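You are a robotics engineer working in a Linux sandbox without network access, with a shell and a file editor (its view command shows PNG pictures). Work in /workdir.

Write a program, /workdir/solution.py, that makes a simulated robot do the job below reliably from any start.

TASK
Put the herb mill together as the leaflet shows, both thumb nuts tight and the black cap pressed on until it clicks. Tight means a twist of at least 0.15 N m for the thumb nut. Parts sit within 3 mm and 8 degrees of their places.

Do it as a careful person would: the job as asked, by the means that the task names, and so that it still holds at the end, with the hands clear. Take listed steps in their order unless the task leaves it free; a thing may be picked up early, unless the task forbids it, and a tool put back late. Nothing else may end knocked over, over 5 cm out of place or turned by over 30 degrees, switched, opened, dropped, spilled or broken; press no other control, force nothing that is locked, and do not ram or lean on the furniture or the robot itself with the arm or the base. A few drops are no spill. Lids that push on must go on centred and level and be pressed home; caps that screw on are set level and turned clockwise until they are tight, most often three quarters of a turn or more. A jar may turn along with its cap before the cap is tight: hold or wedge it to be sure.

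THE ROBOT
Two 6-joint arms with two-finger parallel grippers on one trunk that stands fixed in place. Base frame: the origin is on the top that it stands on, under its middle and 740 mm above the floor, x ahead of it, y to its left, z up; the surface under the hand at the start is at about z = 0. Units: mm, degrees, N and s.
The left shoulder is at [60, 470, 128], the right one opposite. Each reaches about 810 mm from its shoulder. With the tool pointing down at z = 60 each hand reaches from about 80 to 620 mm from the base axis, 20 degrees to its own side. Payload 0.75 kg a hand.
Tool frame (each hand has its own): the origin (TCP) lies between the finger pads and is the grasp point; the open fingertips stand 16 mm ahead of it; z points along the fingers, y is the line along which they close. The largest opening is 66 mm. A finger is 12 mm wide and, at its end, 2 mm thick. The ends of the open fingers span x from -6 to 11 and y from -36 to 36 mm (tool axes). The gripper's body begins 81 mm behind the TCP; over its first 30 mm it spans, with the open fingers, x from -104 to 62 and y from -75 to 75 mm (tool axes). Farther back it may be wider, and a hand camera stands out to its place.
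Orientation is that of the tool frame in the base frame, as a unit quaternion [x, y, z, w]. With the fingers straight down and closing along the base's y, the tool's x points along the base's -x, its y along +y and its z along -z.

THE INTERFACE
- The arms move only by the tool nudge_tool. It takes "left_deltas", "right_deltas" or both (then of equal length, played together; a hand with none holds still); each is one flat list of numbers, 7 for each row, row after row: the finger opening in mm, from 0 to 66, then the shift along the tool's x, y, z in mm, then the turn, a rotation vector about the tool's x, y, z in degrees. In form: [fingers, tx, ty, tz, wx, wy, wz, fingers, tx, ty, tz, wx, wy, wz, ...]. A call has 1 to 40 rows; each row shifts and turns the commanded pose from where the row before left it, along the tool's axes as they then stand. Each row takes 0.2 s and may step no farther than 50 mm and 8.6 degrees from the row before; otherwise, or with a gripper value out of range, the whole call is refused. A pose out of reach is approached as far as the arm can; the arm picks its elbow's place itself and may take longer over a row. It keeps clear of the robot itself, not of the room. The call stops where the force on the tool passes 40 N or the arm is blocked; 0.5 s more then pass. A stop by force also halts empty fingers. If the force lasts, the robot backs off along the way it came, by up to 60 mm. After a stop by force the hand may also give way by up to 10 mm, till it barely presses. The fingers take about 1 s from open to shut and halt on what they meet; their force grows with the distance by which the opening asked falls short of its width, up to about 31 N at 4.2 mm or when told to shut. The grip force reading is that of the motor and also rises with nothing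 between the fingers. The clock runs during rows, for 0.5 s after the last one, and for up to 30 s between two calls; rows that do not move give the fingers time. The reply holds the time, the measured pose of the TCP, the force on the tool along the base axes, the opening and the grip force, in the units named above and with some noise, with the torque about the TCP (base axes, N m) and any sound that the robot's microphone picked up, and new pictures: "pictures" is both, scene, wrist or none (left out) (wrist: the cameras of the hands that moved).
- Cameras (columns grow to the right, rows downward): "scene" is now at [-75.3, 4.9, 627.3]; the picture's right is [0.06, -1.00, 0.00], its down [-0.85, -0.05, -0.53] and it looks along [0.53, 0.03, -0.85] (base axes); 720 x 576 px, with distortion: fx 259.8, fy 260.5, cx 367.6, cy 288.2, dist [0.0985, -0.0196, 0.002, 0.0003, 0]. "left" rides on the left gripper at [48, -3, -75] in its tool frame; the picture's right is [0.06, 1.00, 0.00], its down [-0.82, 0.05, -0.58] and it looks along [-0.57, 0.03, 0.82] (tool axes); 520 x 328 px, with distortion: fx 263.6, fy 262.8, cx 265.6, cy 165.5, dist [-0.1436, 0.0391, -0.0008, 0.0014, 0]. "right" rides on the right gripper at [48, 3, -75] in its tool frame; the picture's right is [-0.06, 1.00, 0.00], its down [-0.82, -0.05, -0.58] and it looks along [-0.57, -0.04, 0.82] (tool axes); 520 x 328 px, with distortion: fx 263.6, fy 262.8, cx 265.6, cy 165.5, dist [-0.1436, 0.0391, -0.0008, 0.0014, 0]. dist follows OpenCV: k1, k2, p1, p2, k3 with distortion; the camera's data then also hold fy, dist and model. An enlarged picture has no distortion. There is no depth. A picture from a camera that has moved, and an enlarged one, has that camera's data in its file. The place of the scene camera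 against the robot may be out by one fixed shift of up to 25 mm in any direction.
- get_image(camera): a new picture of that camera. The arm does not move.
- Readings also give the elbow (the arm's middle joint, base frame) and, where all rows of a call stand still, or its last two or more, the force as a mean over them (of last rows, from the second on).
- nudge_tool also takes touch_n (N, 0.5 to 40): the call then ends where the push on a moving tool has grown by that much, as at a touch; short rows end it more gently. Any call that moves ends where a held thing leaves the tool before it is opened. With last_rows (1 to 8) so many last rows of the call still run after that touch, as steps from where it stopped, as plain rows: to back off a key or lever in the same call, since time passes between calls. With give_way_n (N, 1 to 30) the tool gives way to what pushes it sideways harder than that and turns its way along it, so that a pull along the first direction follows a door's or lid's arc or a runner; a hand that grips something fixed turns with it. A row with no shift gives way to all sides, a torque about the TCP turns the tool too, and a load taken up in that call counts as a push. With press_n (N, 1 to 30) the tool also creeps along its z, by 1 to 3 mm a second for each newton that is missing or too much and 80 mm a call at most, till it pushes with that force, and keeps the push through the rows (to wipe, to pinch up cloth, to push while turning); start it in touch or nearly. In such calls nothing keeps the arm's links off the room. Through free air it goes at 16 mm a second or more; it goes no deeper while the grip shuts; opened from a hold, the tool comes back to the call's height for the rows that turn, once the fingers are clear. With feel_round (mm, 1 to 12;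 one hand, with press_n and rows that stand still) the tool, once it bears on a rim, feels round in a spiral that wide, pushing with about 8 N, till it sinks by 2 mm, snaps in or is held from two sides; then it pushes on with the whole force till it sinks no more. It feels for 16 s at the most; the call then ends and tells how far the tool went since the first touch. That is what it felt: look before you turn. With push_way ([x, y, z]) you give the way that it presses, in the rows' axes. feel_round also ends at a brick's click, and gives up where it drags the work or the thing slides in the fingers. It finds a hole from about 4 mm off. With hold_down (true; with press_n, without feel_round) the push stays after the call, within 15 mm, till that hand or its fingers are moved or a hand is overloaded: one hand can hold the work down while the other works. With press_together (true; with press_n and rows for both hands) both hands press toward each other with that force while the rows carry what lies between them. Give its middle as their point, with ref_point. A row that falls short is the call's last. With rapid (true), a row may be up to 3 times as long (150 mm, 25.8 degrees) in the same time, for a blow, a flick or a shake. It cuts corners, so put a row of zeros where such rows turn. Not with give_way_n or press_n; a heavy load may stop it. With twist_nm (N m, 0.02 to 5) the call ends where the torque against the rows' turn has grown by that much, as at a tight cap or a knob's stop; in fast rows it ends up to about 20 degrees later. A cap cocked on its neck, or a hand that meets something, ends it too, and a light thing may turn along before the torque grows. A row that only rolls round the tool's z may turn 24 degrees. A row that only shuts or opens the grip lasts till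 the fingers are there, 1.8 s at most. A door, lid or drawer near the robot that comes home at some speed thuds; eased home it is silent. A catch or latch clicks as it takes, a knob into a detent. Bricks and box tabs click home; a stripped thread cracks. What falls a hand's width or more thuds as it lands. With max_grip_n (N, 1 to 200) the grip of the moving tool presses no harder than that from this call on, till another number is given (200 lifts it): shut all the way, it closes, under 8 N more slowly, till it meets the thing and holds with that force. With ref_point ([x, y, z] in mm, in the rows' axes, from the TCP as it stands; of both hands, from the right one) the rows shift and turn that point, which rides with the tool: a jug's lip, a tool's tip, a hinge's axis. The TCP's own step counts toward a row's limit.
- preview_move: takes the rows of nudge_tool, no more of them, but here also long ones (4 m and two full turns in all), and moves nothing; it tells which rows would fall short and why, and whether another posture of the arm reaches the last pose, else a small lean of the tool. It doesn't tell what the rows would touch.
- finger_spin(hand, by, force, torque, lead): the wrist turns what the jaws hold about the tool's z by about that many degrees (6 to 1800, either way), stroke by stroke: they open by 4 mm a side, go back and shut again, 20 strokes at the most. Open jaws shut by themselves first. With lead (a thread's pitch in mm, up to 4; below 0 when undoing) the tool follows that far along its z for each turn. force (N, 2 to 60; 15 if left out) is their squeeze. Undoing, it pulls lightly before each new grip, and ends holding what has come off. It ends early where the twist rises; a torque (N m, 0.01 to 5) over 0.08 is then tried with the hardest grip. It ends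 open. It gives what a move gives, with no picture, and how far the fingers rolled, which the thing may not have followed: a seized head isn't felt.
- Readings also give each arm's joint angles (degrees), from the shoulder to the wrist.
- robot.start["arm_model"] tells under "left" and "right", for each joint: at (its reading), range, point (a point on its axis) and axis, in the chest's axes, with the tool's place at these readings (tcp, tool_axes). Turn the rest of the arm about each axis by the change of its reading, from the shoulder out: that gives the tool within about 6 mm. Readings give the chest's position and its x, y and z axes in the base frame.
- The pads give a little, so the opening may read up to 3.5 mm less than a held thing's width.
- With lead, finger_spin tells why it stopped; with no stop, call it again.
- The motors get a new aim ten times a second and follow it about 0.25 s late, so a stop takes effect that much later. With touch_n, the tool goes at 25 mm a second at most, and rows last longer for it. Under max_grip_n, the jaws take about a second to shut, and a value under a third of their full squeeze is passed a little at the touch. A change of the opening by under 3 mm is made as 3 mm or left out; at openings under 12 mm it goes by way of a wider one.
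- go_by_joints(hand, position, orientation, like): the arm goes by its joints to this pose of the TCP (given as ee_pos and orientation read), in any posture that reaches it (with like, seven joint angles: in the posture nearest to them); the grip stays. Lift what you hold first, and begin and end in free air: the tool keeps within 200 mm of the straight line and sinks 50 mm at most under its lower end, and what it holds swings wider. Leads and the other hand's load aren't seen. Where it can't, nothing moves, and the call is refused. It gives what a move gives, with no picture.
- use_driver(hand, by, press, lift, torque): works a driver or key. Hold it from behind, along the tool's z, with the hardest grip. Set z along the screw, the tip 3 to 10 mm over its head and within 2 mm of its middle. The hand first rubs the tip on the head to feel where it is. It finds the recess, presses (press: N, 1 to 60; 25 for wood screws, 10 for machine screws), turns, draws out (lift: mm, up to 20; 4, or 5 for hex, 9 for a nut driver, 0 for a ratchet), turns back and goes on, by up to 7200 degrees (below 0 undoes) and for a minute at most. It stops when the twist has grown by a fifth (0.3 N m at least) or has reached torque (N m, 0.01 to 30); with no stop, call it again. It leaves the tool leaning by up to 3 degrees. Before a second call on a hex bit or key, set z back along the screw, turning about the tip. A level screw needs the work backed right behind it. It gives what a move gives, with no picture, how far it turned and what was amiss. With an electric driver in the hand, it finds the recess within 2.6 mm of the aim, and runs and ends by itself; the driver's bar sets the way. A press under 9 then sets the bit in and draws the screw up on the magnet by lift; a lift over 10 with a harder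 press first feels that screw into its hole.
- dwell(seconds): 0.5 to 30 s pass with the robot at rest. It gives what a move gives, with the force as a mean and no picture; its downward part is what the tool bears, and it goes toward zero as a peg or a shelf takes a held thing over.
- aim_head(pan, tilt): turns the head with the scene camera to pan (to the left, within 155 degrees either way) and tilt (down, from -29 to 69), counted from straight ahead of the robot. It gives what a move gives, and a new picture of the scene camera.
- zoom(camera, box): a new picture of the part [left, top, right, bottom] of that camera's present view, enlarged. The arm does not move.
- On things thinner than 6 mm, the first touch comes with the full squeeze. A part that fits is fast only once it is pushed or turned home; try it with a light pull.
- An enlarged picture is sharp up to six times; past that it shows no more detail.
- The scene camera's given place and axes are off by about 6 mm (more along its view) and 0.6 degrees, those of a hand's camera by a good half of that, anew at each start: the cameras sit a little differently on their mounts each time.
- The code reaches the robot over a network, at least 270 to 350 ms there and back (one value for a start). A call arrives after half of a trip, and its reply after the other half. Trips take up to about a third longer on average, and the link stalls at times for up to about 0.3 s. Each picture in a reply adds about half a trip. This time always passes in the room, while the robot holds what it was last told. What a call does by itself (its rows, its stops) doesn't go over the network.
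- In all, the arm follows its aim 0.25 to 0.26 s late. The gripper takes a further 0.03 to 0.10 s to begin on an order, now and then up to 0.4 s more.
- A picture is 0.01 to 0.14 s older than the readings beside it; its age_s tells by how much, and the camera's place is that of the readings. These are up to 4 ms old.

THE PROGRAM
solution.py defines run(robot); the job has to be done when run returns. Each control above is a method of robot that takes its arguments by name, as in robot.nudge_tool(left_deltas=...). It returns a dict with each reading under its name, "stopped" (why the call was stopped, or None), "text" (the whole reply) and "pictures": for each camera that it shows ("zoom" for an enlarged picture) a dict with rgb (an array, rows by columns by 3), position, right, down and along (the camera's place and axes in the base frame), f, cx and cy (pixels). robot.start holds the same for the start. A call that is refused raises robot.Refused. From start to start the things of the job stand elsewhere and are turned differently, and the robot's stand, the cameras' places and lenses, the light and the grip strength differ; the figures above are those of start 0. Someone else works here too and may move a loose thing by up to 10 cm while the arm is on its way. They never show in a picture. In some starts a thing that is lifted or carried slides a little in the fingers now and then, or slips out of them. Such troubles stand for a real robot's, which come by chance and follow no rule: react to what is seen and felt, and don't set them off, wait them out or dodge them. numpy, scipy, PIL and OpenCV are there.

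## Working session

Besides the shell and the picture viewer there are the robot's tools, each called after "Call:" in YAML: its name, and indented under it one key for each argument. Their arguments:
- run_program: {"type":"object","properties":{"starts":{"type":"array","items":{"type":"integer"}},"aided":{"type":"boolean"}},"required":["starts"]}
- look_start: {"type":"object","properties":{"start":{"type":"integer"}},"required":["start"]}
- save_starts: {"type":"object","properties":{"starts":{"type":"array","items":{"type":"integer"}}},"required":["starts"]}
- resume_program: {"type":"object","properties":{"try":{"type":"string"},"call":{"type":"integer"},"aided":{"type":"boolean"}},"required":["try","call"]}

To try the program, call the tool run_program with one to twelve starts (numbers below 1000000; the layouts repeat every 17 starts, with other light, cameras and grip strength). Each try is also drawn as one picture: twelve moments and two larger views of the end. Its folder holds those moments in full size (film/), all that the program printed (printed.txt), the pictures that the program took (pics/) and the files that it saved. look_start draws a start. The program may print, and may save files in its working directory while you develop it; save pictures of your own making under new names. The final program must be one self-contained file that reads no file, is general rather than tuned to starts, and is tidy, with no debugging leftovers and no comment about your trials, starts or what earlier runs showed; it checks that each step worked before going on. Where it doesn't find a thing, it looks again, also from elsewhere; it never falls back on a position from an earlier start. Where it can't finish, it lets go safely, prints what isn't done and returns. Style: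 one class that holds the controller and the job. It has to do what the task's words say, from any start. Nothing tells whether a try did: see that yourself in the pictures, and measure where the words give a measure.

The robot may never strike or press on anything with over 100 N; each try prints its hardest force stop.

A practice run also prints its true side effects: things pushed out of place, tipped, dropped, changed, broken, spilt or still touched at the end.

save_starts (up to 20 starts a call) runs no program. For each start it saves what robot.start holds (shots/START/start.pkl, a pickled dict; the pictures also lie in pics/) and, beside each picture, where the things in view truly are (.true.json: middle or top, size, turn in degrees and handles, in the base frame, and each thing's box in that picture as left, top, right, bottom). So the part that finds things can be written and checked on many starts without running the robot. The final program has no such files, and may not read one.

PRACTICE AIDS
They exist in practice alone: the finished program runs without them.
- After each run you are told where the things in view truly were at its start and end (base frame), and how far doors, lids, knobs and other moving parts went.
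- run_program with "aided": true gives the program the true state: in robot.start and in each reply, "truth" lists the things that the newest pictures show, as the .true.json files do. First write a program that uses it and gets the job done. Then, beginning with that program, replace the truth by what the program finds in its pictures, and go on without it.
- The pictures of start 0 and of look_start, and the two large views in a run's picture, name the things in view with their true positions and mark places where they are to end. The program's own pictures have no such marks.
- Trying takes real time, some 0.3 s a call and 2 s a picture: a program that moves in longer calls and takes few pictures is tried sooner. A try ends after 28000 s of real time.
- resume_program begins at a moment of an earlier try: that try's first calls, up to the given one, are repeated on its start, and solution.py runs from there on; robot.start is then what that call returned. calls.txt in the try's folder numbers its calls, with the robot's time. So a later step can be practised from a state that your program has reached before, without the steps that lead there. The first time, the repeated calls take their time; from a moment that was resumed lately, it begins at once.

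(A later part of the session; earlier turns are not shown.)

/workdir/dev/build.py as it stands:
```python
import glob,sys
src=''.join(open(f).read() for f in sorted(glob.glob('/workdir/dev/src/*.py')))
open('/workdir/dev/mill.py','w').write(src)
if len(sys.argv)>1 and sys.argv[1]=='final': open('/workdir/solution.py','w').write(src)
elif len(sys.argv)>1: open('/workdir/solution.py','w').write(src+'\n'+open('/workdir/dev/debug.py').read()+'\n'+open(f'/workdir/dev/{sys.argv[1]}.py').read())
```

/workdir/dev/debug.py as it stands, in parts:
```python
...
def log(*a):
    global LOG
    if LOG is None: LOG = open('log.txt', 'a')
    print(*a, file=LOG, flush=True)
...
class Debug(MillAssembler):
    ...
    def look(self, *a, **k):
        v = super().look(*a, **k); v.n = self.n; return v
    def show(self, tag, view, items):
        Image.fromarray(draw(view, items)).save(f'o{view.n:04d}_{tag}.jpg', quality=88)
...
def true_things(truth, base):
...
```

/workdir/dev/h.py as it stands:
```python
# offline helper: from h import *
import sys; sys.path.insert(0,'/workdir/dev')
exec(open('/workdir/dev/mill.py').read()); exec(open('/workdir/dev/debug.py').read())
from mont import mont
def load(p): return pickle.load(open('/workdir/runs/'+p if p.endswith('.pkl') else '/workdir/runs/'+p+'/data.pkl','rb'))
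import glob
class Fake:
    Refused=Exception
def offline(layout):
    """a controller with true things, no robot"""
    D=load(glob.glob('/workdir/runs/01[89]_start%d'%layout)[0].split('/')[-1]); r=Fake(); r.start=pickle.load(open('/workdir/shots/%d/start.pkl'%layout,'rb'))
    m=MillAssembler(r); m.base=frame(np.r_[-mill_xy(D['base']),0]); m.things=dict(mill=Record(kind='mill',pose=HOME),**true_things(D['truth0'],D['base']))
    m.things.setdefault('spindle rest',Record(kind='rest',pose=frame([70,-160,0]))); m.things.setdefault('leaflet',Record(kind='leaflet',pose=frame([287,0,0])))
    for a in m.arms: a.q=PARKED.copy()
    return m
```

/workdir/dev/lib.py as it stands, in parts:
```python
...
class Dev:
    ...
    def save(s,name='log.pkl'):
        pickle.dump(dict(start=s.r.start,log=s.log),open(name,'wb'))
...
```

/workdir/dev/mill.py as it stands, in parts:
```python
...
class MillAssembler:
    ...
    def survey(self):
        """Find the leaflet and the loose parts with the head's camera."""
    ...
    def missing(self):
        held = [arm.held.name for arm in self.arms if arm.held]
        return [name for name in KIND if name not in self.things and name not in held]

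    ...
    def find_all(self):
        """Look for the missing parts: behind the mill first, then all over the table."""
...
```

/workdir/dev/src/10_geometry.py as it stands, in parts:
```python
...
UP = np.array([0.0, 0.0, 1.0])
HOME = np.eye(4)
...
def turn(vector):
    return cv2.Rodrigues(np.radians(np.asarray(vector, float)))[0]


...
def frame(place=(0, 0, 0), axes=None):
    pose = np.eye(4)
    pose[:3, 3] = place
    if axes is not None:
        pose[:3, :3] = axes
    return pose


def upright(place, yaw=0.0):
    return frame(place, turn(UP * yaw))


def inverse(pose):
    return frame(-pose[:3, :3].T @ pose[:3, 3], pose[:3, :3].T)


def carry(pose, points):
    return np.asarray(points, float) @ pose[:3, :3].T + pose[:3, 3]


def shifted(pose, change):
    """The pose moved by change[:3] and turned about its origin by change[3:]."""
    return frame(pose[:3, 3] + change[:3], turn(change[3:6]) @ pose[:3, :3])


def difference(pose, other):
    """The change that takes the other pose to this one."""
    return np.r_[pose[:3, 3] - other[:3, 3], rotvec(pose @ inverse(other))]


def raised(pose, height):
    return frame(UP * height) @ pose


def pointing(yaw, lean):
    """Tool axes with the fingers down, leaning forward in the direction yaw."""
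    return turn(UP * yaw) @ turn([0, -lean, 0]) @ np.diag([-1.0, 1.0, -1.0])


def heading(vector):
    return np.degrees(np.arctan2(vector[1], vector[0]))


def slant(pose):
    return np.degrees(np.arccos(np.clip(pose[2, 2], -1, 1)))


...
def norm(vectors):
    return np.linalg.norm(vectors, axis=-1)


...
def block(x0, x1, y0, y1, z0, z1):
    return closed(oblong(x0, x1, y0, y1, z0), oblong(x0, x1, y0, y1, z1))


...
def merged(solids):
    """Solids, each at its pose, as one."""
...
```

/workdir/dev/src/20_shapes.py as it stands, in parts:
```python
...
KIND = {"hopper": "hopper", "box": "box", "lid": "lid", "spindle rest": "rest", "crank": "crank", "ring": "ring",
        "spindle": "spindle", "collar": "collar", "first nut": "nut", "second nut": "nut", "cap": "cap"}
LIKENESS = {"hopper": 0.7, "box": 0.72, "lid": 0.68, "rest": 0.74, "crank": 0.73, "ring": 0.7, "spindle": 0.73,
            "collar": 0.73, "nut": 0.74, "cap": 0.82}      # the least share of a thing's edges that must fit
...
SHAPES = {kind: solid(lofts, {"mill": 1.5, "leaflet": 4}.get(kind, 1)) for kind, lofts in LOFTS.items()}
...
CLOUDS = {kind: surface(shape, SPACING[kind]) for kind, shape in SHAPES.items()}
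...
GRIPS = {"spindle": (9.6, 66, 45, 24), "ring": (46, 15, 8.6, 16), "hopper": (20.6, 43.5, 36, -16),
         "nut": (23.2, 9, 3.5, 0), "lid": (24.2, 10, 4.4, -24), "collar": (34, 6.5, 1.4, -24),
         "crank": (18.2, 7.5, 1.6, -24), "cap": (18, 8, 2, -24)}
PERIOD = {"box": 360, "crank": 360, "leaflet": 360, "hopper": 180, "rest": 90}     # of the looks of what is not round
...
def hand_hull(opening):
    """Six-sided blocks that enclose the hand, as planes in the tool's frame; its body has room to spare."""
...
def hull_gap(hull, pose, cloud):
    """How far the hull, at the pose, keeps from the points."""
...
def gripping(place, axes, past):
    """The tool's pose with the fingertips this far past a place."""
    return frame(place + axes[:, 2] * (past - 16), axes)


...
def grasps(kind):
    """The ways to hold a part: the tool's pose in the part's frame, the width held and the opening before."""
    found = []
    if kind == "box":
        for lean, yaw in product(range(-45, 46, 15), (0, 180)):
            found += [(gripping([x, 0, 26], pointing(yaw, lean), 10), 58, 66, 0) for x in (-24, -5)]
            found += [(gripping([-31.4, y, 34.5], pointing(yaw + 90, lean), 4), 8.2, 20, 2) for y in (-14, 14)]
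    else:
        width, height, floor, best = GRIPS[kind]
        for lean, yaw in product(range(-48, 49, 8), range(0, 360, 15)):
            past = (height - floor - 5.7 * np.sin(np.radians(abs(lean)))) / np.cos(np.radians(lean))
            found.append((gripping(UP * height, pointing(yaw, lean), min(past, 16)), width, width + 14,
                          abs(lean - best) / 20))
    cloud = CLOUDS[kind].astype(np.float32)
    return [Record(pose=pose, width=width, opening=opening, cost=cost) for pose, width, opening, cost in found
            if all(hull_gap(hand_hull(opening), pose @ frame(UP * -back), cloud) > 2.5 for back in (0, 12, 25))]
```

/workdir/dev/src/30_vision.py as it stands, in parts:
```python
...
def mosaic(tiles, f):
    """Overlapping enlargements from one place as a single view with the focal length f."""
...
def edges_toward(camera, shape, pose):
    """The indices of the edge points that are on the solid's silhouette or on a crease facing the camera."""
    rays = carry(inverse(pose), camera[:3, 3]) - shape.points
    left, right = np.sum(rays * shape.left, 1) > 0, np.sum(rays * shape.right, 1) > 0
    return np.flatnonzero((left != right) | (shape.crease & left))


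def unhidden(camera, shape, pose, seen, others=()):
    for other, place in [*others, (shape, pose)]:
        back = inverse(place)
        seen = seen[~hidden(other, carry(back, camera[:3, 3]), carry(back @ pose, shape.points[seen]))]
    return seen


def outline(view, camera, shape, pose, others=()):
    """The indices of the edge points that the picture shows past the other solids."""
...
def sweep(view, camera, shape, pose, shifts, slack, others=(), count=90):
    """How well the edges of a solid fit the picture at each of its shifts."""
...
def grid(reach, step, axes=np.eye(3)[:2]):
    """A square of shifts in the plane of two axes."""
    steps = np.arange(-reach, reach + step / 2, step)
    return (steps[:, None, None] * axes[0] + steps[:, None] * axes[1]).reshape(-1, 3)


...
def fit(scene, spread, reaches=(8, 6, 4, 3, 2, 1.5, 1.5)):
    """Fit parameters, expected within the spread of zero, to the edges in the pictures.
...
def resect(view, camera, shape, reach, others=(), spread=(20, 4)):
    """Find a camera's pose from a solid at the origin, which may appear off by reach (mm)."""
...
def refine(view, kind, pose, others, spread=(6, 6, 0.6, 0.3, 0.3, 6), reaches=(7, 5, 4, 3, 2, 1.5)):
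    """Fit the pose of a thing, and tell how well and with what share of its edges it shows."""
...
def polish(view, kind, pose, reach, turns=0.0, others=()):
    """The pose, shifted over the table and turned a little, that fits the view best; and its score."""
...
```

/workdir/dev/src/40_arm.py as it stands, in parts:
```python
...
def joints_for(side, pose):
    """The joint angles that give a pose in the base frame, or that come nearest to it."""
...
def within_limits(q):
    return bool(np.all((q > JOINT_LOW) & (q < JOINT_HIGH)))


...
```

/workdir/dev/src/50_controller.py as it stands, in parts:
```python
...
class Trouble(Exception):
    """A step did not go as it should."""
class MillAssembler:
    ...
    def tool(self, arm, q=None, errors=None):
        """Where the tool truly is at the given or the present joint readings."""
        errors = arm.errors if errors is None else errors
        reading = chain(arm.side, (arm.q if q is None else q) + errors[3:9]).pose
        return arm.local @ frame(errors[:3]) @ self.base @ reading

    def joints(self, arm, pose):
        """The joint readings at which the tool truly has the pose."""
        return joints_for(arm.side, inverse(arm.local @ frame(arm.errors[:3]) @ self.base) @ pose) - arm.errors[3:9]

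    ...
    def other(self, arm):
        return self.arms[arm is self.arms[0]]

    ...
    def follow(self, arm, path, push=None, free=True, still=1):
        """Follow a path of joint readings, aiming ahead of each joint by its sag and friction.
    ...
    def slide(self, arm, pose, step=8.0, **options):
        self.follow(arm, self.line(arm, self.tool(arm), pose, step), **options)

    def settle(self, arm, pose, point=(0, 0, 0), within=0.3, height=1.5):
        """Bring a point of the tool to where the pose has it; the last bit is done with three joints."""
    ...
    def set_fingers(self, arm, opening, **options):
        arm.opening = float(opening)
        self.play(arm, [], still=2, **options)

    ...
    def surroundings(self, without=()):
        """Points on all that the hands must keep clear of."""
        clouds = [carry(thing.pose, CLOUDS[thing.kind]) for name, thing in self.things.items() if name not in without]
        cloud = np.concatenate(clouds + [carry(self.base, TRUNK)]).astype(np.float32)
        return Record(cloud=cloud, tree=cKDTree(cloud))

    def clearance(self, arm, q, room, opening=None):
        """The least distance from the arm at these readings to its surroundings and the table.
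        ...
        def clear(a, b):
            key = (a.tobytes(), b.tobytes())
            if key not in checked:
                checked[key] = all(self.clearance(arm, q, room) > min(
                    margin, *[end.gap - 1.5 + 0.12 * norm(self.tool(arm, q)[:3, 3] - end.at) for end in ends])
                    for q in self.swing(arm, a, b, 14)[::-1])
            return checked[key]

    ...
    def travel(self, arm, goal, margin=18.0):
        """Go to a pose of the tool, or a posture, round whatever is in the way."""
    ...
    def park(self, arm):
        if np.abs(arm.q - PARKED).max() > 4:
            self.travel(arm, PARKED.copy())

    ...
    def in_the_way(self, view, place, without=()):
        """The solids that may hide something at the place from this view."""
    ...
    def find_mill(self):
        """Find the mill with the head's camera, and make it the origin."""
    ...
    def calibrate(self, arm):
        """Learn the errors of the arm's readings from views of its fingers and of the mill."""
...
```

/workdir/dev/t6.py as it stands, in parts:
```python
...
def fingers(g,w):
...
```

```bash
cd /workdir/dev; cat > src/70_handling.py <<'E'

    # ----------------------------------------------------------- planning

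    def station(self, arm, tools, opening):
        """The postures for a grip: the poses of the tool, and its way back from the first of them."""
        postures = []
        for pose in tools + [tools[0] @ frame(UP * -back) for back in (20, 45)]:
            postures.append(self.joints(arm, pose))
            if not within_limits(postures[-1]) or np.abs(postures[-1] - postures[0]).max() > 100:
                return None
        return Record(arm=arm, postures=postures, opening=opening, strain=max(map(strain, postures)), squeeze=None)

    def squeeze(self, station, room):
        """How cramped the hand is at a station; infinite where it would touch something."""
        if station.squeeze is None:
            station.squeeze = np.inf
            if all(self.clearance(station.arm, q, room, station.opening) > 0.5 for q in station.postures):
                hull = hand_hull(round(station.opening + 2))
                gap = min(hull_gap(hull, raised(self.tool(station.arm, q), 7), room.cloud) for q in station.postures)
                station.squeeze = 0.5 * max(0, 8 - gap)
        return station.squeeze

    def plan(self, name, start, seats, choices):
        """The best hand, grasp and seat for moving a part from the start, or None.

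        A seat has the part's pose there, the poses that it passes on its way in, and a cost.
        """
        room, stations, options = self.surroundings([name]), {}, []

        def station(arm, grasp, poses, tag):
            key = (arm.side, tag, grasp.opening, (np.round(poses[0] @ grasp.pose, 2) + 0.0).tobytes())
            if key not in stations:
                stations[key] = self.station(arm, [pose @ grasp.pose for pose in poses], grasp.opening)
            return stations[key]

        for arm, grasp in product(self.arms, choices):
            taking = station(arm, grasp, [start], "take")
            for seat in seats if taking else ():
                putting = station(arm, grasp, [seat.pose, *seat.passes], "put")
                if putting:
                    options.append(Record(arm=arm, grasp=grasp, seat=seat, stations=(taking, putting),
                                          cost=taking.strain + 2 * putting.strain + grasp.cost + seat.cost))
        best = Record(cost=1e3)
        for option in sorted(options, key=lambda option: option.cost):
            for place in option.stations:
                option.cost += self.squeeze(place, room) if option.cost < best.cost else 0
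            best = min(best, option, key=lambda option: option.cost)
        return best if best.cost < 1e3 else None
E
python3 - <<'E'
s=open('/workdir/dev/src/20_shapes.py').read()
i=s.index("    cloud = CLOUDS[kind].astype(np.float32)\n    return [Record(pose=pose, width=width")
s=s[:i]+'''    cloud, usable = CLOUDS[kind].astype(np.float32), []
    for pose, width, opening, cost in found:
        if all(hull_gap(hand_hull(opening), pose @ frame(UP * -back), cloud) > 0.8 for back in (0, 12, 25)):
            cramped = max(0, 6 - hull_gap(hand_hull(opening + 2), raised(pose, 5), cloud))
            usable.append(Record(pose=pose, width=width, opening=opening, cost=cost + 0.5 * cramped))
    return usable

'''
open('/workdir/dev/src/20_shapes.py','w').write(s)
E
python3 build.py; python3 - <<'E'
from h import *
t=time.process_time(); print({k:len(grasps(k)) for k in list(GRIPS)+['box']},time.process_time()-t)
m=offline(0); room=m.surroundings(['box'])
for d in (20,28):
  seat=frame([-47.4+d-52.5,0,8])
  for g in grasps('box'):
    T=seat@g.pose; a=m.arms[0]; q=m.joints(a,T)
    if d==20: print(g.pose[:3,3],T[:3,2],q.round(),'%.1f'%hull_gap(hand_hull(g.opening),T,room.cloud),'%.1f'%m.clearance(a,q,room,g.opening)) if hull_gap(hand_hull(g.opening),T,room.cloud)>0 else 0
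E
```

```text
{'spindle': 312, 'ring': 312, 'hopper': 130, 'nut': 312, 'lid': 312, 'collar': 312, 'crank': 189, 'cap': 312, 'box': 46} 2.261361564
[-31.4    5.51  42.99] [ 0.    0.71 -0.71] [ 73.  73.  11. -18. 138. -26.] 3.4 -99.0
[-31.4    8.    44.89] [ 0.    0.5  -0.87] [ 71.  49.  51. -10. 108. -19.] 19.1 19.1
[-22.45   0.    31.8 ] [-0.26  0.   -0.97] [61. 35. 76. 14. 77. 57.] 12.1 12.1
[-31.4  -17.11  46.09] [ 0.    0.26 -0.97] [ 71.  42.  60.  -5.  92. -19.] 25.3 25.3
[-31.4   10.89  46.09] [ 0.    0.26 -0.97] [ 70.  36.  71.  -5.  87. -19.] 14.3 14.3
[-24.   0.  32.] [ 0.  0. -1.] [67. 30. 83. -0. 67. 67.] 4.9 4.9
[-5.  0. 32.] [ 0.  0. -1.] [65. 32. 81. -0. 68. 65.] 8.8 8.8
[-31.4 -14.   46.5] [ 0.  0. -1.] [ 69.  31.  79.  -0.  70. 159.] 19.0 19.0
[-31.4  14.   46.5] [ 0.  0. -1.] [ 67.  26.  87.  -0.  67. 157.] 2.5 2.5
[-24.   0.  32.] [ 0.  0. -1.] [  67.   30.   83.   -0.   67. -113.] 3.1 3.1
[-5.  0. 32.] [ 0.  0. -1.] [  65.   32.   81.   -0.   68. -115.] 7.7 7.7
[-31.4 -14.   46.5] [ 0.  0. -1.] [ 69.  31.  79.  -0.  70. -21.] 18.8 18.8
[-31.4  14.   46.5] [ 0.  0. -1.] [ 67.  26.  87.  -0.  67. -23.] 2.5 2.5
[-6.55  0.   31.8 ] [ 0.26  0.   -0.97] [ 71.  28.  87. -16.  60.  79.] 1.2 1.2
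[-31.4   10.89  46.09] [ 0.    0.26 -0.97] [ 70.  36.  71.  -5.  87. 161.] 16.9 16.9
[-22.45  -0.    31.8 ] [-0.26  0.   -0.97] [  61.   35.   76.   14.   77. -123.] 10.1 10.1
[-31.4  -10.89  46.09] [-0.   -0.26 -0.97] [ 66.  22.  94.   8.  50. -29.] 0.5 0.5
[-31.4    8.    44.89] [ 0.    0.5  -0.87] [ 71.  49.  51. -10. 108. 161.] 19.3 19.3
[-31.4    5.51  42.99] [ 0.    0.71 -0.71] [ 73.  73.  11. -18. 138. 154.] 4.3 -99.0
```

```bash
cd /workdir/dev; python3 t16.py 0 1 2 3 4 5 6 7 8 & python3 t16.py 9 10 11 12 13 14 15 16 > /tmp/o2; wait; cat /tmp/o2
```

```text
0 [350.  30.] 12s spi:l24/0 rin:l24/2 hop:l-16/1 fir:NONE sec:r0/4 lid:l-24/1 col:r-32/2 cra:r-24/2 cap:r-32/2 box:NONE
1 [350.  80.] 6s spi:l24/1 rin:l24/1 hop:l-16/1 fir:NONE sec:NONE lid:l-24/1 col:l-16/2 cra:l-24/2 cap:r-40/2 box:NONE
2 [350.  30.] 7s spi:l24/0 rin:r24/2 hop:l-24/1 fir:NONE sec:r0/6 lid:l-24/1 col:r-32/1 cra:r-32/1 cap:r-24/2 box:NONE
3 [350.  30.] 6s spi:r24/1 rin:r24/2 hop:l-24/1 fir:NONE sec:r0/4 lid:l-24/1 col:r-32/1 cra:r-32/1 cap:r-24/2 box:NONE
4 [350.  30.] 6s spi:r24/1 rin:r24/2 hop:l-16/1 fir:NONE sec:r0/4 lid:l-24/1 col:l-24/1 cra:r-24/4 cap:l-24/1 box:NONE
5 [300.  80.] 8s spi:l24/0 rin:l24/3 hop:l-16/0 fir:NONE sec:r0/8 lid:l-24/1 col:r-40/2 cra:l-24/2 cap:r-40/2 box:NONE
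6 [300.  80.] 7s spi:l24/0 rin:l24/3 hop:l-16/0 fir:NONE sec:NONE lid:l-24/1 col:r-40/2 cra:r-40/2 cap:l-24/1 box:NONE
7 [350.  30.] 10s spi:NONE rin:r24/2 hop:l-24/1 fir:NONE sec:r0/4 lid:l-24/1 col:r-32/1 cra:r-32/1 cap:r-32/2 box:NONE
8 [200.  80.] 4s spi:r32/2 rin:r40/3 hop:l-16/1 fir:NONE sec:NONE lid:l-24/1 col:NONE cra:r-32/2 cap:r-32/2 box:NONE
9 [350.  30.] 11s spi:l24/0 rin:r24/2 hop:l-24/1 fir:NONE sec:r0/4 lid:l-24/1 col:r-32/1 cra:r-32/2 cap:r-32/2 box:NONE
10 [350.  80.] 8s spi:l24/1 rin:l24/1 hop:l-16/1 fir:NONE sec:l0/8 lid:l-24/1 col:r-40/3 cra:l-24/2 cap:r-40/2 box:NONE
11 [300.  30.] 6s spi:r24/1 rin:r24/2 hop:l-16/1 fir:NONE sec:NONE lid:l-24/2 col:r-24/1 cra:r-32/2 cap:r-24/1 box:NONE
12 [350.  30.] 7s spi:r24/1 rin:r24/2 hop:l-24/1 fir:NONE sec:r0/5 lid:l-24/1 col:l-24/2 cra:l-24/11 cap:r-32/2 box:NONE
13 [350.  80.] 3s spi:r32/1 rin:r40/2 hop:l-16/1 fir:NONE sec:NONE lid:l-24/1 col:r-40/2 cra:r-40/5 cap:r-40/2 box:NONE
14 [300.  80.] 9s spi:NONE rin:l24/2 hop:l-16/0 fir:NONE sec:r0/6 lid:l-24/0 col:r-40/2 cra:r-32/2 cap:r-40/2 box:NONE
15 [350.  80.] 7s spi:r32/1 rin:r40/2 hop:l-16/1 fir:NONE sec:NONE lid:l-24/1 col:r-40/2 cra:r-40/3 cap:l-24/2 box:NONE
16 [350.  30.] 7s spi:r24/1 rin:l24/1 hop:l-16/1 fir:NONE sec:r0/5 lid:l-24/1 col:r-32/1 cra:l-24/1 cap:r-24/2 box:NONE
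```

```bash
cd /workdir/dev; python3 - <<'E'
s=open('src/30_vision.py').read()
def sub(name,body):
    global s
    i=s.index('def '+name+'('); j=s.index('\n\n\n',i); s=s[:i]+body+s[j:]
s=s.rstrip('\n')+'\n\n\n'
sub('polish','''def polish(view, kind, pose, reach, turns=0.0, others=(), plane=None):
    """The pose, slid and turned in a plane (the table's, if none is given), that fits the view best."""
    if plane is None:
        plane, turns = frame(pose[:3, 3]), turns * (kind in PERIOD)
    distance = norm(view.pose[:3, 3] - plane[:3, 3])
    if view.f[0] > 2.2 * distance:
        view = mosaic([view], 1.7 * distance)
    step = 1.5 * distance / view.f[0]
    angle = max(np.degrees(1.5 * step / norm(carry(inverse(plane) @ pose, CLOUDS[kind])[:, :2]).max()), 2)
    shifts, best = grid(reach, step, plane[:3, :2].T), (-1, pose)
    for k in range(-round(turns / angle), round(turns / angle) + 1):
        trial = plane @ upright([0, 0, 0], k * angle) @ inverse(plane) @ pose
        scores = sweep(view, view.pose, SHAPES[kind], trial, shifts, 1, others, 150)
        best = max(best, (scores.max(), frame(shifts[scores.argmax()]) @ trial), key=lambda entry: entry[0])
    return Record(score=best[0], pose=best[1])''')
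sub('refine','''def refine(view, kind, pose, others, spread=(6, 6, 0.6, 0.3, 0.3, 6), reaches=(7, 5, 4, 3, 2, 1.5), pivot=None):
    """Fit the pose of a thing, and tell how well and with what share of its edges it shows.

    The spread is that of shifts along and turns about the axes of the pivot.
    """
    shape = SHAPES[kind]
    if pivot is None:
        pivot, spread = frame(pose[:3, 3]), np.r_[spread[:5], spread[5] if kind in PERIOD else 0.01]
    relative = inverse(pivot) @ pose
    result = fit(lambda x: [(view, view.pose, shape, pivot @ shifted(HOME, x) @ relative, others)], spread, reaches)
    pose = pivot @ shifted(HOME, result.x) @ relative
    whole = unhidden(view.pose, shape, pose, edges_toward(view.pose, shape, pose))
    share = shape.length[outline(view, view.pose, shape, pose, others)].sum() / shape.length[whole].sum()
    return Record(kind=kind, pose=pose, quality=result.quality[0], share=share, covariance=result.covariance)''')
open('src/30_vision.py','w').write(s.rstrip('\n')+'\n\n')
s=open('src/20_shapes.py').read()
i=s.index("        for lean, yaw in product(range(-45, 46, 15), (0, 180)):"); j=s.index("    else:\n        width, height")
s=s[:i]+'''        for lean, yaw in product(range(-42, 43, 7), (0, 180)):
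            found += [(gripping([x, 0, 26], pointing(yaw, lean), 8), 58, 66, 0) for x in (-28, -16)]
            found += [(gripping([-31.4, y, 34.5], pointing(yaw + 90, lean), 4), 8.2, 20, 3) for y in (-14, 14)]
            found += [(gripping([-48, 0, 20], turn([roll, 0, 0]) @ pointing(yaw, lean), 6), 15.4, 28, 4)
                      for roll in (-40, -20, 0, 20, 40)]
'''+s[j:]
open('src/20_shapes.py','w').write(s)
E
cat >> src/70_handling.py <<'E'

    # ---------------------------------------------------- taking and putting

    def inspect(self, arm, name, pose, reach):
        """The pose of a part before the hand, as seen from there."""
        kind = KIND[name]
        view = self.look(arm, carry(pose, CLOUDS[kind]), reach + 5)
        others = self.in_the_way(view, pose[:3, 3], [name])
        found = refine(view, kind, polish(view, kind, pose, reach, reach, others).pose, others,
                       (3, 3, 2, 0.6, 0.6, 3), (9, 7, 5, 4, 3, 2, 1.5))
        self.note("inspect", view, found, others)
        if found.quality < LIKENESS[kind] - 0.2:
            del self.things[name]
            raise Trouble(f"the {name} is not where it was")
        return found.pose

    def pick(self, name, plan):
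        """Take a part with the planned hand and grasp, and lift it clear."""
        arm, grasp, pose = plan.arm, plan.grasp, self.things[name].pose
        self.park(self.other(arm))
        self.set_fingers(arm, grasp.opening, max_grip_n=200)
        self.travel(arm, pose @ grasp.pose @ frame(UP * -45))
        pose = self.inspect(arm, name, pose, 14)
        self.slide(arm, pose @ grasp.pose @ frame(UP * -18))
        pose = self.inspect(arm, name, pose, 4)
        self.slide(arm, pose @ grasp.pose, 4)
        self.settle(arm, pose @ grasp.pose, UP * 12, 1.0, 1.0)
        self.set_fingers(arm, 0)
        if not -4.5 < self.width(arm) - grasp.width < 2:
            self.let_go(arm, grasp.opening)
            raise Trouble(f"the fingers missed the {name}")
        in_hand = inverse(self.tool(arm)) @ pose
        grip = carry(grasp.pose, UP * 12)
        in_hand[1, 3] -= carry(in_hand, grip)[1]
        arm.held = Record(name=name, kind=KIND[name], pose=in_hand, grasp=grasp, width=self.width(arm))
        del self.things[name]
        self.slide(arm, raised(self.tool(arm), 25), 4, free=False)
        self.regard(arm, self.look(arm, carry(self.tool(arm) @ in_hand, CLOUDS[KIND[name]]), 8), 4)

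    def regard(self, arm, view, reach):
        """Measure how the part lies in the fingers."""
        held, tool = arm.held, self.tool(arm)
        grip = tool @ frame(UP * 12, turn([90, 0, 0]))
        pose = tool @ held.pose
        if reach:
            pose = polish(view, held.kind, pose, reach, 2.5 * reach, view.screens, grip).pose
        found = refine(view, held.kind, pose, view.screens, (2, 2, 0.5, 1, 1, 4), (9, 7, 5, 4, 3, 2, 1.5), grip)
        self.note("regard", view, found, view.screens)
        if found.quality < LIKENESS[held.kind] - 0.25:
            raise Trouble(f"the {held.name} does not show in the fingers")
        held.pose = inverse(tool) @ found.pose

    def let_go(self, arm, opening):
        """Open the fingers and draw the hand back."""
        self.set_fingers(arm, opening)
        arm.held = None
        self.slide(arm, self.tool(arm) @ frame(UP * -45), 5, free=False)

    def assembly(self, without=()):
        return merged([(SHAPES[self.things[name].kind], self.things[name].pose)
                       for name in ["mill", *self.fitted] if name not in without])

    def orient(self, arm, view, without=()):
        """Correct the arm's idea of its place from the mill and the parts on it in the view."""
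        others = view.screens + ([(SHAPES[arm.held.kind], self.tool(arm) @ arm.held.pose)] if arm.held else [])
        others += [(SHAPES[self.things[name].kind], self.things[name].pose) for name in without if name in self.things]
        shape = self.assembly(without)
        found = resect(view, view.pose, shape, 4, others, (2, 0.5))
        self.note("orient", view, found, others, shape)
        if found.quality > 0.5:
            arm.local = found.pose @ inverse(view.pose) @ arm.local
            view.pose, view.screens = found.pose, [(view.screens[0][0], self.tool(arm))]

    def look_at_mill(self, arm):
        points = [block(-54, 54, -76, 76, 67, 67).reshape(-1, 3), UP[None] * 170]
        if arm.held:
            points.append(carry(self.tool(arm) @ arm.held.pose, CLOUDS[arm.held.kind]))
        return self.look(arm, np.concatenate(points), 4)

    def height(self, arm, seat):
        """How far the held part is above the seat."""
        return (self.tool(arm) @ arm.held.pose)[2, 3] - seat[2, 3]

    def bring(self, arm, pose, step=4.0, **options):
        self.slide(arm, pose @ inverse(arm.held.pose), step, **options)

    def note(self, *_):
        pass
E
cat >> debug.py <<'E'
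def brief(T): return '%s tilt %.1f yaw %.1f' % (T[:3, 3], slant(T), heading(T[:3, 0]))
def _note(self, tag, view, found, others, shape=None):
    if shape is None:
        self.show(tag, view, [(view.pose, SHAPES[found.kind], found.pose, others)])
        log(' #%d' % self.n, tag, found.kind, 'q %.2f/%.2f' % (found.quality, found.share), brief(found.pose), 'sd', np.sqrt(np.diag(found.covariance)))
    else:
        self.show(tag, view, [(found.pose, shape, HOME, others)])
        log(' #%d' % self.n, tag, 'q %.2f' % found.quality, difference(found.pose, view.pose), 'sd', np.sqrt(np.diag(found.covariance)))
def _truth(self, *names):
    T = true_things(self.state.get('truth') or [], self.base)
    log('   truth', {k: '%s yaw %.0f tilt %s' % (t.pose[:3, 3], heading(t.pose[:3, 0]), t.tilt) for k, t in T.items() if k in names})
def _state(self, arm, tag=''):
    s = self.state; p = arm.side + '_'
    log(' #%d' % self.n, tag, 't %.0f' % s['clock'], 'tool', self.tool(arm)[:3, 3], 'part', brief(self.tool(arm) @ arm.held.pose) if arm.held else '', 'F', np.array(s[p + 'contact_force']), 'M', np.array(s[p + 'ft_torque']), 'w', self.width(arm), 'lag', joints_for(arm.side, arm.aim) - arm.q)
def _save(self, tag):
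    d = {k: v for k, v in vars(self).items() if k not in ('robot', 'state', 'lenses')}; d['lenses'] = {k: Record(f=v.f, c=v.c, size=v.size, dist=v.dist, pose=v.pose) for k, v in self.lenses.items()}
    pickle.dump(d, open('state_%s.pkl' % tag, 'wb')); log('=== checkpoint', tag, 'call', self.n, 'clock', self.state['clock'], 'cpu %.0f' % time.process_time())
def restore(cls, robot, path):
    m = cls.__new__(cls); vars(m).update(pickle.load(open(path, 'rb'))); m.robot = robot; m.state = robot.start; return m
Debug.note, Debug.truth, Debug.tell, Debug.save = _note, _truth, _state, _save
E
cat > x4.py <<'E'
def round_seats(z,entry,yaws,xy=(0,0),sw=0):
    return [Record(pose=upright([*xy,z],y),passes=[upright([*xy,z+entry+12],y)]+[upright([*xy,z],y+s) for s in (-sw,sw) if s],cost=0) for y in yaws]
def put(m,name,z,gates,yaws=range(0,360,15)):
    p=m.plan(name,m.things[name].pose,round_seats(z,gates[0],yaws),grasps(KIND[name])); arm=p.arm; seat=p.seat.pose
    log('PLAN',name,arm.side,p.cost,[s.postures[0] for s in p.stations])
    m.pick(name,p); m.tell(arm,'lifted'); log('   in hand',difference(arm.held.pose,inverse(p.grasp.pose))); m.truth(name)
    m.travel(arm,raised(seat,gates[0]+14)@inverse(arm.held.pose),12)
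    for k,gate in enumerate(gates):
        for attempt in range(4):
            for above in (14,3) if k==0 and attempt==0 else (3,):
                off=np.zeros(3)
                if name=='hopper' and k<2: off=carry(m.things['spindle'].pose,UP*115)*[1,1,0]
                target=frame(off)@raised(seat,gate+above)
                if above==3:
                    m.bring(arm,target,free=k==0); m.tell(arm,'at gate')
                v=m.look_at_mill(arm); m.orient(arm,v,['spindle'] if name in ('ring','hopper') else []); m.regard(arm,v,2); m.truth(name,'spindle')
                if name in ('ring','hopper'):
                    t=m.things['spindle']; o=v.screens+[(SHAPES['mill'],HOME),(SHAPES[name],m.tool(arm)@arm.held.pose)]
                    f=refine(v,'spindle',t.pose,o,(.3,.3,.3,1,1,.01),pivot=frame(UP*62)); m.note('spindle',v,f,o); log('   tip',carry(f.pose,UP*115))
                    if f.quality>.6 and f.share>.2: t.pose=f.pose
            if k==0:
                m.settle(arm,target@inverse(arm.held.pose),arm.held.pose[:3,3],0.6,1.5); m.tell(arm,'settled')
            m.bring(arm,frame(off)@raised(seat,gate-5),2,free=False); m.tell(arm,'sunk')
            if m.height(arm,seat)<gate-2: break
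            m.look_at_mill(arm)
        else: log('FAILED gate',gate); return
    m.bring(arm,raised(seat,-3),4,free=False); m.tell(arm,'seated')
    v=m.look_at_mill(arm); m.orient(arm,v); m.regard(arm,v,2); m.tell(arm,'seen'); m.truth(name)
    m.follow(arm,[arm.q],free=False)
    m.let_go(arm,p.grasp.opening); m.things[name]=Record(kind=KIND[name],pose=seat)
    v=m.look_at_mill(arm); m.orient(arm,v,[name]); o=v.screens+[(m.assembly(),HOME)]
    f=refine(v,KIND[name],seat,o,(1,1,2,1.5,1.5,2)); m.note('check',v,f,o); m.things[name].pose=f.pose; m.truth(name,'spindle'); m.fitted.append(name); m.save(name)
def run(robot):
    m=Debug(robot)
    try:
        m.find_mill(); m.survey(); log('missing',m.missing(),{k:(t.pose[:2,3].round().tolist(),round(t.quality,2)) for k,t in m.things.items() if k!='mill'})
        for arm in m.arms: m.calibrate(arm); log(arm.side,arm.errors); m.park(arm)
        m.find_all(); log('missing',m.missing()); m.save('ready')
        put(m,'spindle',52.7,[15.1]); put(m,'ring',67.4,[100,7]); put(m,'hopper',75.3,[92,56.4,12.7],(90,270))
    except Exception: log(traceback.format_exc()); print('EXC')
E
python3 build.py x4; python3 t16.py 0 5 8 11 13
```

```text
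0 [350.  30.] 7s spi:l24/0 rin:l24/2 hop:l-16/1 fir:NONE sec:r0/4 lid:l-24/1 col:r-32/2 cra:r-24/2 cap:r-32/2 box:l-7/9
5 [300.  80.] 5s spi:l24/0 rin:l24/3 hop:l-16/0 fir:NONE sec:r0/8 lid:l-24/1 col:r-40/2 cra:l-24/2 cap:r-40/2 box:NONE
8 [200.  80.] 3s spi:r32/2 rin:r40/3 hop:l-16/1 fir:NONE sec:NONE lid:l-24/1 col:NONE cra:r-32/2 cap:r-32/2 box:NONE
11 [300.  30.] 5s spi:r24/1 rin:r24/2 hop:l-16/1 fir:NONE sec:NONE lid:l-24/2 col:r-24/1 cra:r-32/2 cap:r-24/1 box:NONE
13 [350.  80.] 4s spi:r32/1 rin:r40/2 hop:l-16/1 fir:NONE sec:NONE lid:l-24/1 col:r-40/2 cra:r-40/5 cap:r-40/2 box:l-14/6
```

Call:
run_program:
  starts: [0,3]
  aided: true

```text
start 0: the program ran to its end; ended at 162 s after 63 calls; force stops 0; side effects: none; picture: runs/021_start0/film.png
truly, at the start (base frame, mm): mill box middle [183.0, 183.0, 19.0], turned 138.0 degrees; burr spindle middle [199.0, 79.0, 58.0], turned 59.0 degrees; burr ring middle [225.0, -64.0, 10.0], turned 167.0 degrees; mill hopper middle [428.0, 297.0, 24.0], turned 131.0 degrees; hopper lid middle [269.0, 396.0, 8.0], turned 68.0 degrees; setting collar middle [192.0, -374.0, 5.0], turned 9.0 degrees; crank handle middle [208.0, -218.0, 17.0], turned 106.0 degrees; thumb nut middle [453.0, -339.0, 7.0], turned -11.0 degrees; thumb nut middle [442.0, -225.0, 7.0], turned -4.0 degrees; spindle cap middle [443.0, -42.0, 8.0], turned 48.0 degrees; spindle rest middle [420.0, -130.0, 11.0], turned -90.0 degrees; leaflet middle [627.0, 25.0, 133.0], turned -91.0 degrees
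truly, at the end (base frame, mm): mill box middle [183.0, 183.0, 19.0], turned 138.0 degrees; burr spindle middle [199.0, 79.0, 58.0], turned 59.0 degrees; burr ring middle [225.0, -64.0, 10.0], turned 167.0 degrees; mill hopper middle [428.0, 297.0, 24.0], turned 131.0 degrees; hopper lid middle [269.0, 396.0, 8.0], turned 68.0 degrees; setting collar middle [192.0, -374.0, 5.0], turned 9.0 degrees; crank handle middle [208.0, -218.0, 17.0], turned 106.0 degrees; thumb nut middle [453.0, -339.0, 7.0], turned -11.0 degrees; thumb nut middle [442.0, -225.0, 7.0], turned -4.0 degrees; spindle cap middle [443.0, -42.0, 8.0], turned 48.0 degrees; spindle rest middle [420.0, -130.0, 11.0], turned -90.0 degrees; leaflet middle [627.0, 25.0, 133.0], turned -91.0 degrees
EXC

start 3: the program ran to its end; ended at 176 s after 63 calls; force stops 0; side effects: none; picture: runs/021_start3/film.png
truly, at the start (base frame, mm): mill box middle [208.0, 121.0, 19.0], turned 71.0 degrees; burr spindle middle [486.0, -112.0, 58.0], turned 164.0 degrees; burr ring middle [338.0, -116.0, 10.0], turned -105.0 degrees; mill hopper middle [463.0, 61.0, 24.0], turned 86.0 degrees; hopper lid middle [312.0, 251.0, 8.0], turned 37.0 degrees; setting collar middle [436.0, -292.0, 5.0], turned 113.0 degrees; crank handle middle [336.0, -243.0, 17.0], turned 114.0 degrees; thumb nut middle [273.0, -197.0, 7.0], turned 85.0 degrees; thumb nut middle [248.0, -64.0, 7.0], turned -82.0 degrees; spindle cap middle [224.0, -22.0, 8.0], turned 61.0 degrees; spindle rest middle [420.0, -130.0, 11.0], turned -90.0 degrees; leaflet middle [631.0, -1.0, 133.0], turned -88.0 degrees
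truly, at the end (base frame, mm): mill box middle [208.0, 121.0, 19.0], turned 71.0 degrees; burr spindle middle [486.0, -112.0, 58.0], turned 164.0 degrees; burr ring middle [338.0, -116.0, 10.0], turned -105.0 degrees; mill hopper middle [463.0, 61.0, 24.0], turned 86.0 degrees; hopper lid middle [312.0, 251.0, 8.0], turned 37.0 degrees; setting collar middle [436.0, -292.0, 5.0], turned 113.0 degrees; crank handle middle [336.0, -243.0, 17.0], turned 114.0 degrees; thumb nut middle [273.0, -197.0, 7.0], turned 85.0 degrees; thumb nut middle [248.0, -64.0, 7.0], turned -82.0 degrees; spindle cap middle [224.0, -22.0, 8.0], turned 61.0 degrees; spindle rest middle [420.0, -130.0, 11.0], turned -90.0 degrees; leaflet middle [631.0, -1.0, 133.0], turned -88.0 degrees
EXC
```

```bash
cd /workdir; ls; ls runs | tail -8; ls runs/021_start0; cat runs/021_start0/log.txt | tail -40; echo ------; cat runs/021_start3/log.txt | tail -40
```

```text
dev
m.png
pics
runs
sheet.py
sheet0.png
sheet1.png
shots
solution.py
start0
019_start14
019_start15
019_start16
019_start9
020_start0
020_start12
021_start0
021_start3
calls.txt
film
film.png
log.txt
pics
printed.txt
solution.py
missing ['spindle rest', 'crank', 'ring', 'spindle', 'first nut', 'second nut', 'cap'] {'leaflet': ([277.0, -4.0], np.float64(1.0)), 'hopper': ([77.0, 267.0], np.float64(0.74)), 'box': ([-168.0, 153.0], np.float64(0.85)), 'lid': ([-82.0, 365.0], np.float64(0.81)), 'collar': ([-158.0, -404.0], np.float64(0.85))}
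left [10.7  13.24 -0.47 -0.46 -0.21  0.51  0.54  0.21 -3.09  3.11 -1.58 -2.98 -0.19  0.07 -0.22]
right [ 7.09 10.18 -0.58 -0.29  0.14 -0.38  1.09  0.14 -2.96  1.39  0.54 -8.12  0.27  0.06  0.12]
Traceback (most recent call last):
  File "solution.py", line 1429, in run
    m.find_all(); log('missing',m.missing()); m.save('ready')
    ~~~~~~~~~~^^
  File "solution.py", line 1182, in find_all
    arm = self.arms[spot[1] < 0]
          ~~~~~~~~~^^^^^^^^^^^^^
TypeError: list indices must be integers or slices, not numpy.bool

------
missing ['hopper', 'box', 'lid', 'spindle rest', 'crank', 'ring', 'spindle', 'collar', 'first nut', 'second nut', 'cap'] {'leaflet': ([280.0, -30.0], np.float64(0.98))}
left [ 3.46 -0.87 -1.32 -1.04 -0.22  0.01  2.51 -0.21  2.13 -0.67  0.52 -0.3  -0.11  0.14  0.52]
right [ 7.42 -8.13 -1.02  0.32  0.22 -0.23  1.06 -0.25 -0.13  1.62 -0.83 -6.31  0.16  0.06  0.17]
Traceback (most recent call last):
  File "solution.py", line 1429, in run
    m.find_all(); log('missing',m.missing()); m.save('ready')
    ~~~~~~~~~~^^
  File "solution.py", line 1182, in find_all
    arm = self.arms[spot[1] < 0]
          ~~~~~~~~~^^^^^^^^^^^^^
TypeError: list indices must be integers or slices, not numpy.bool
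```

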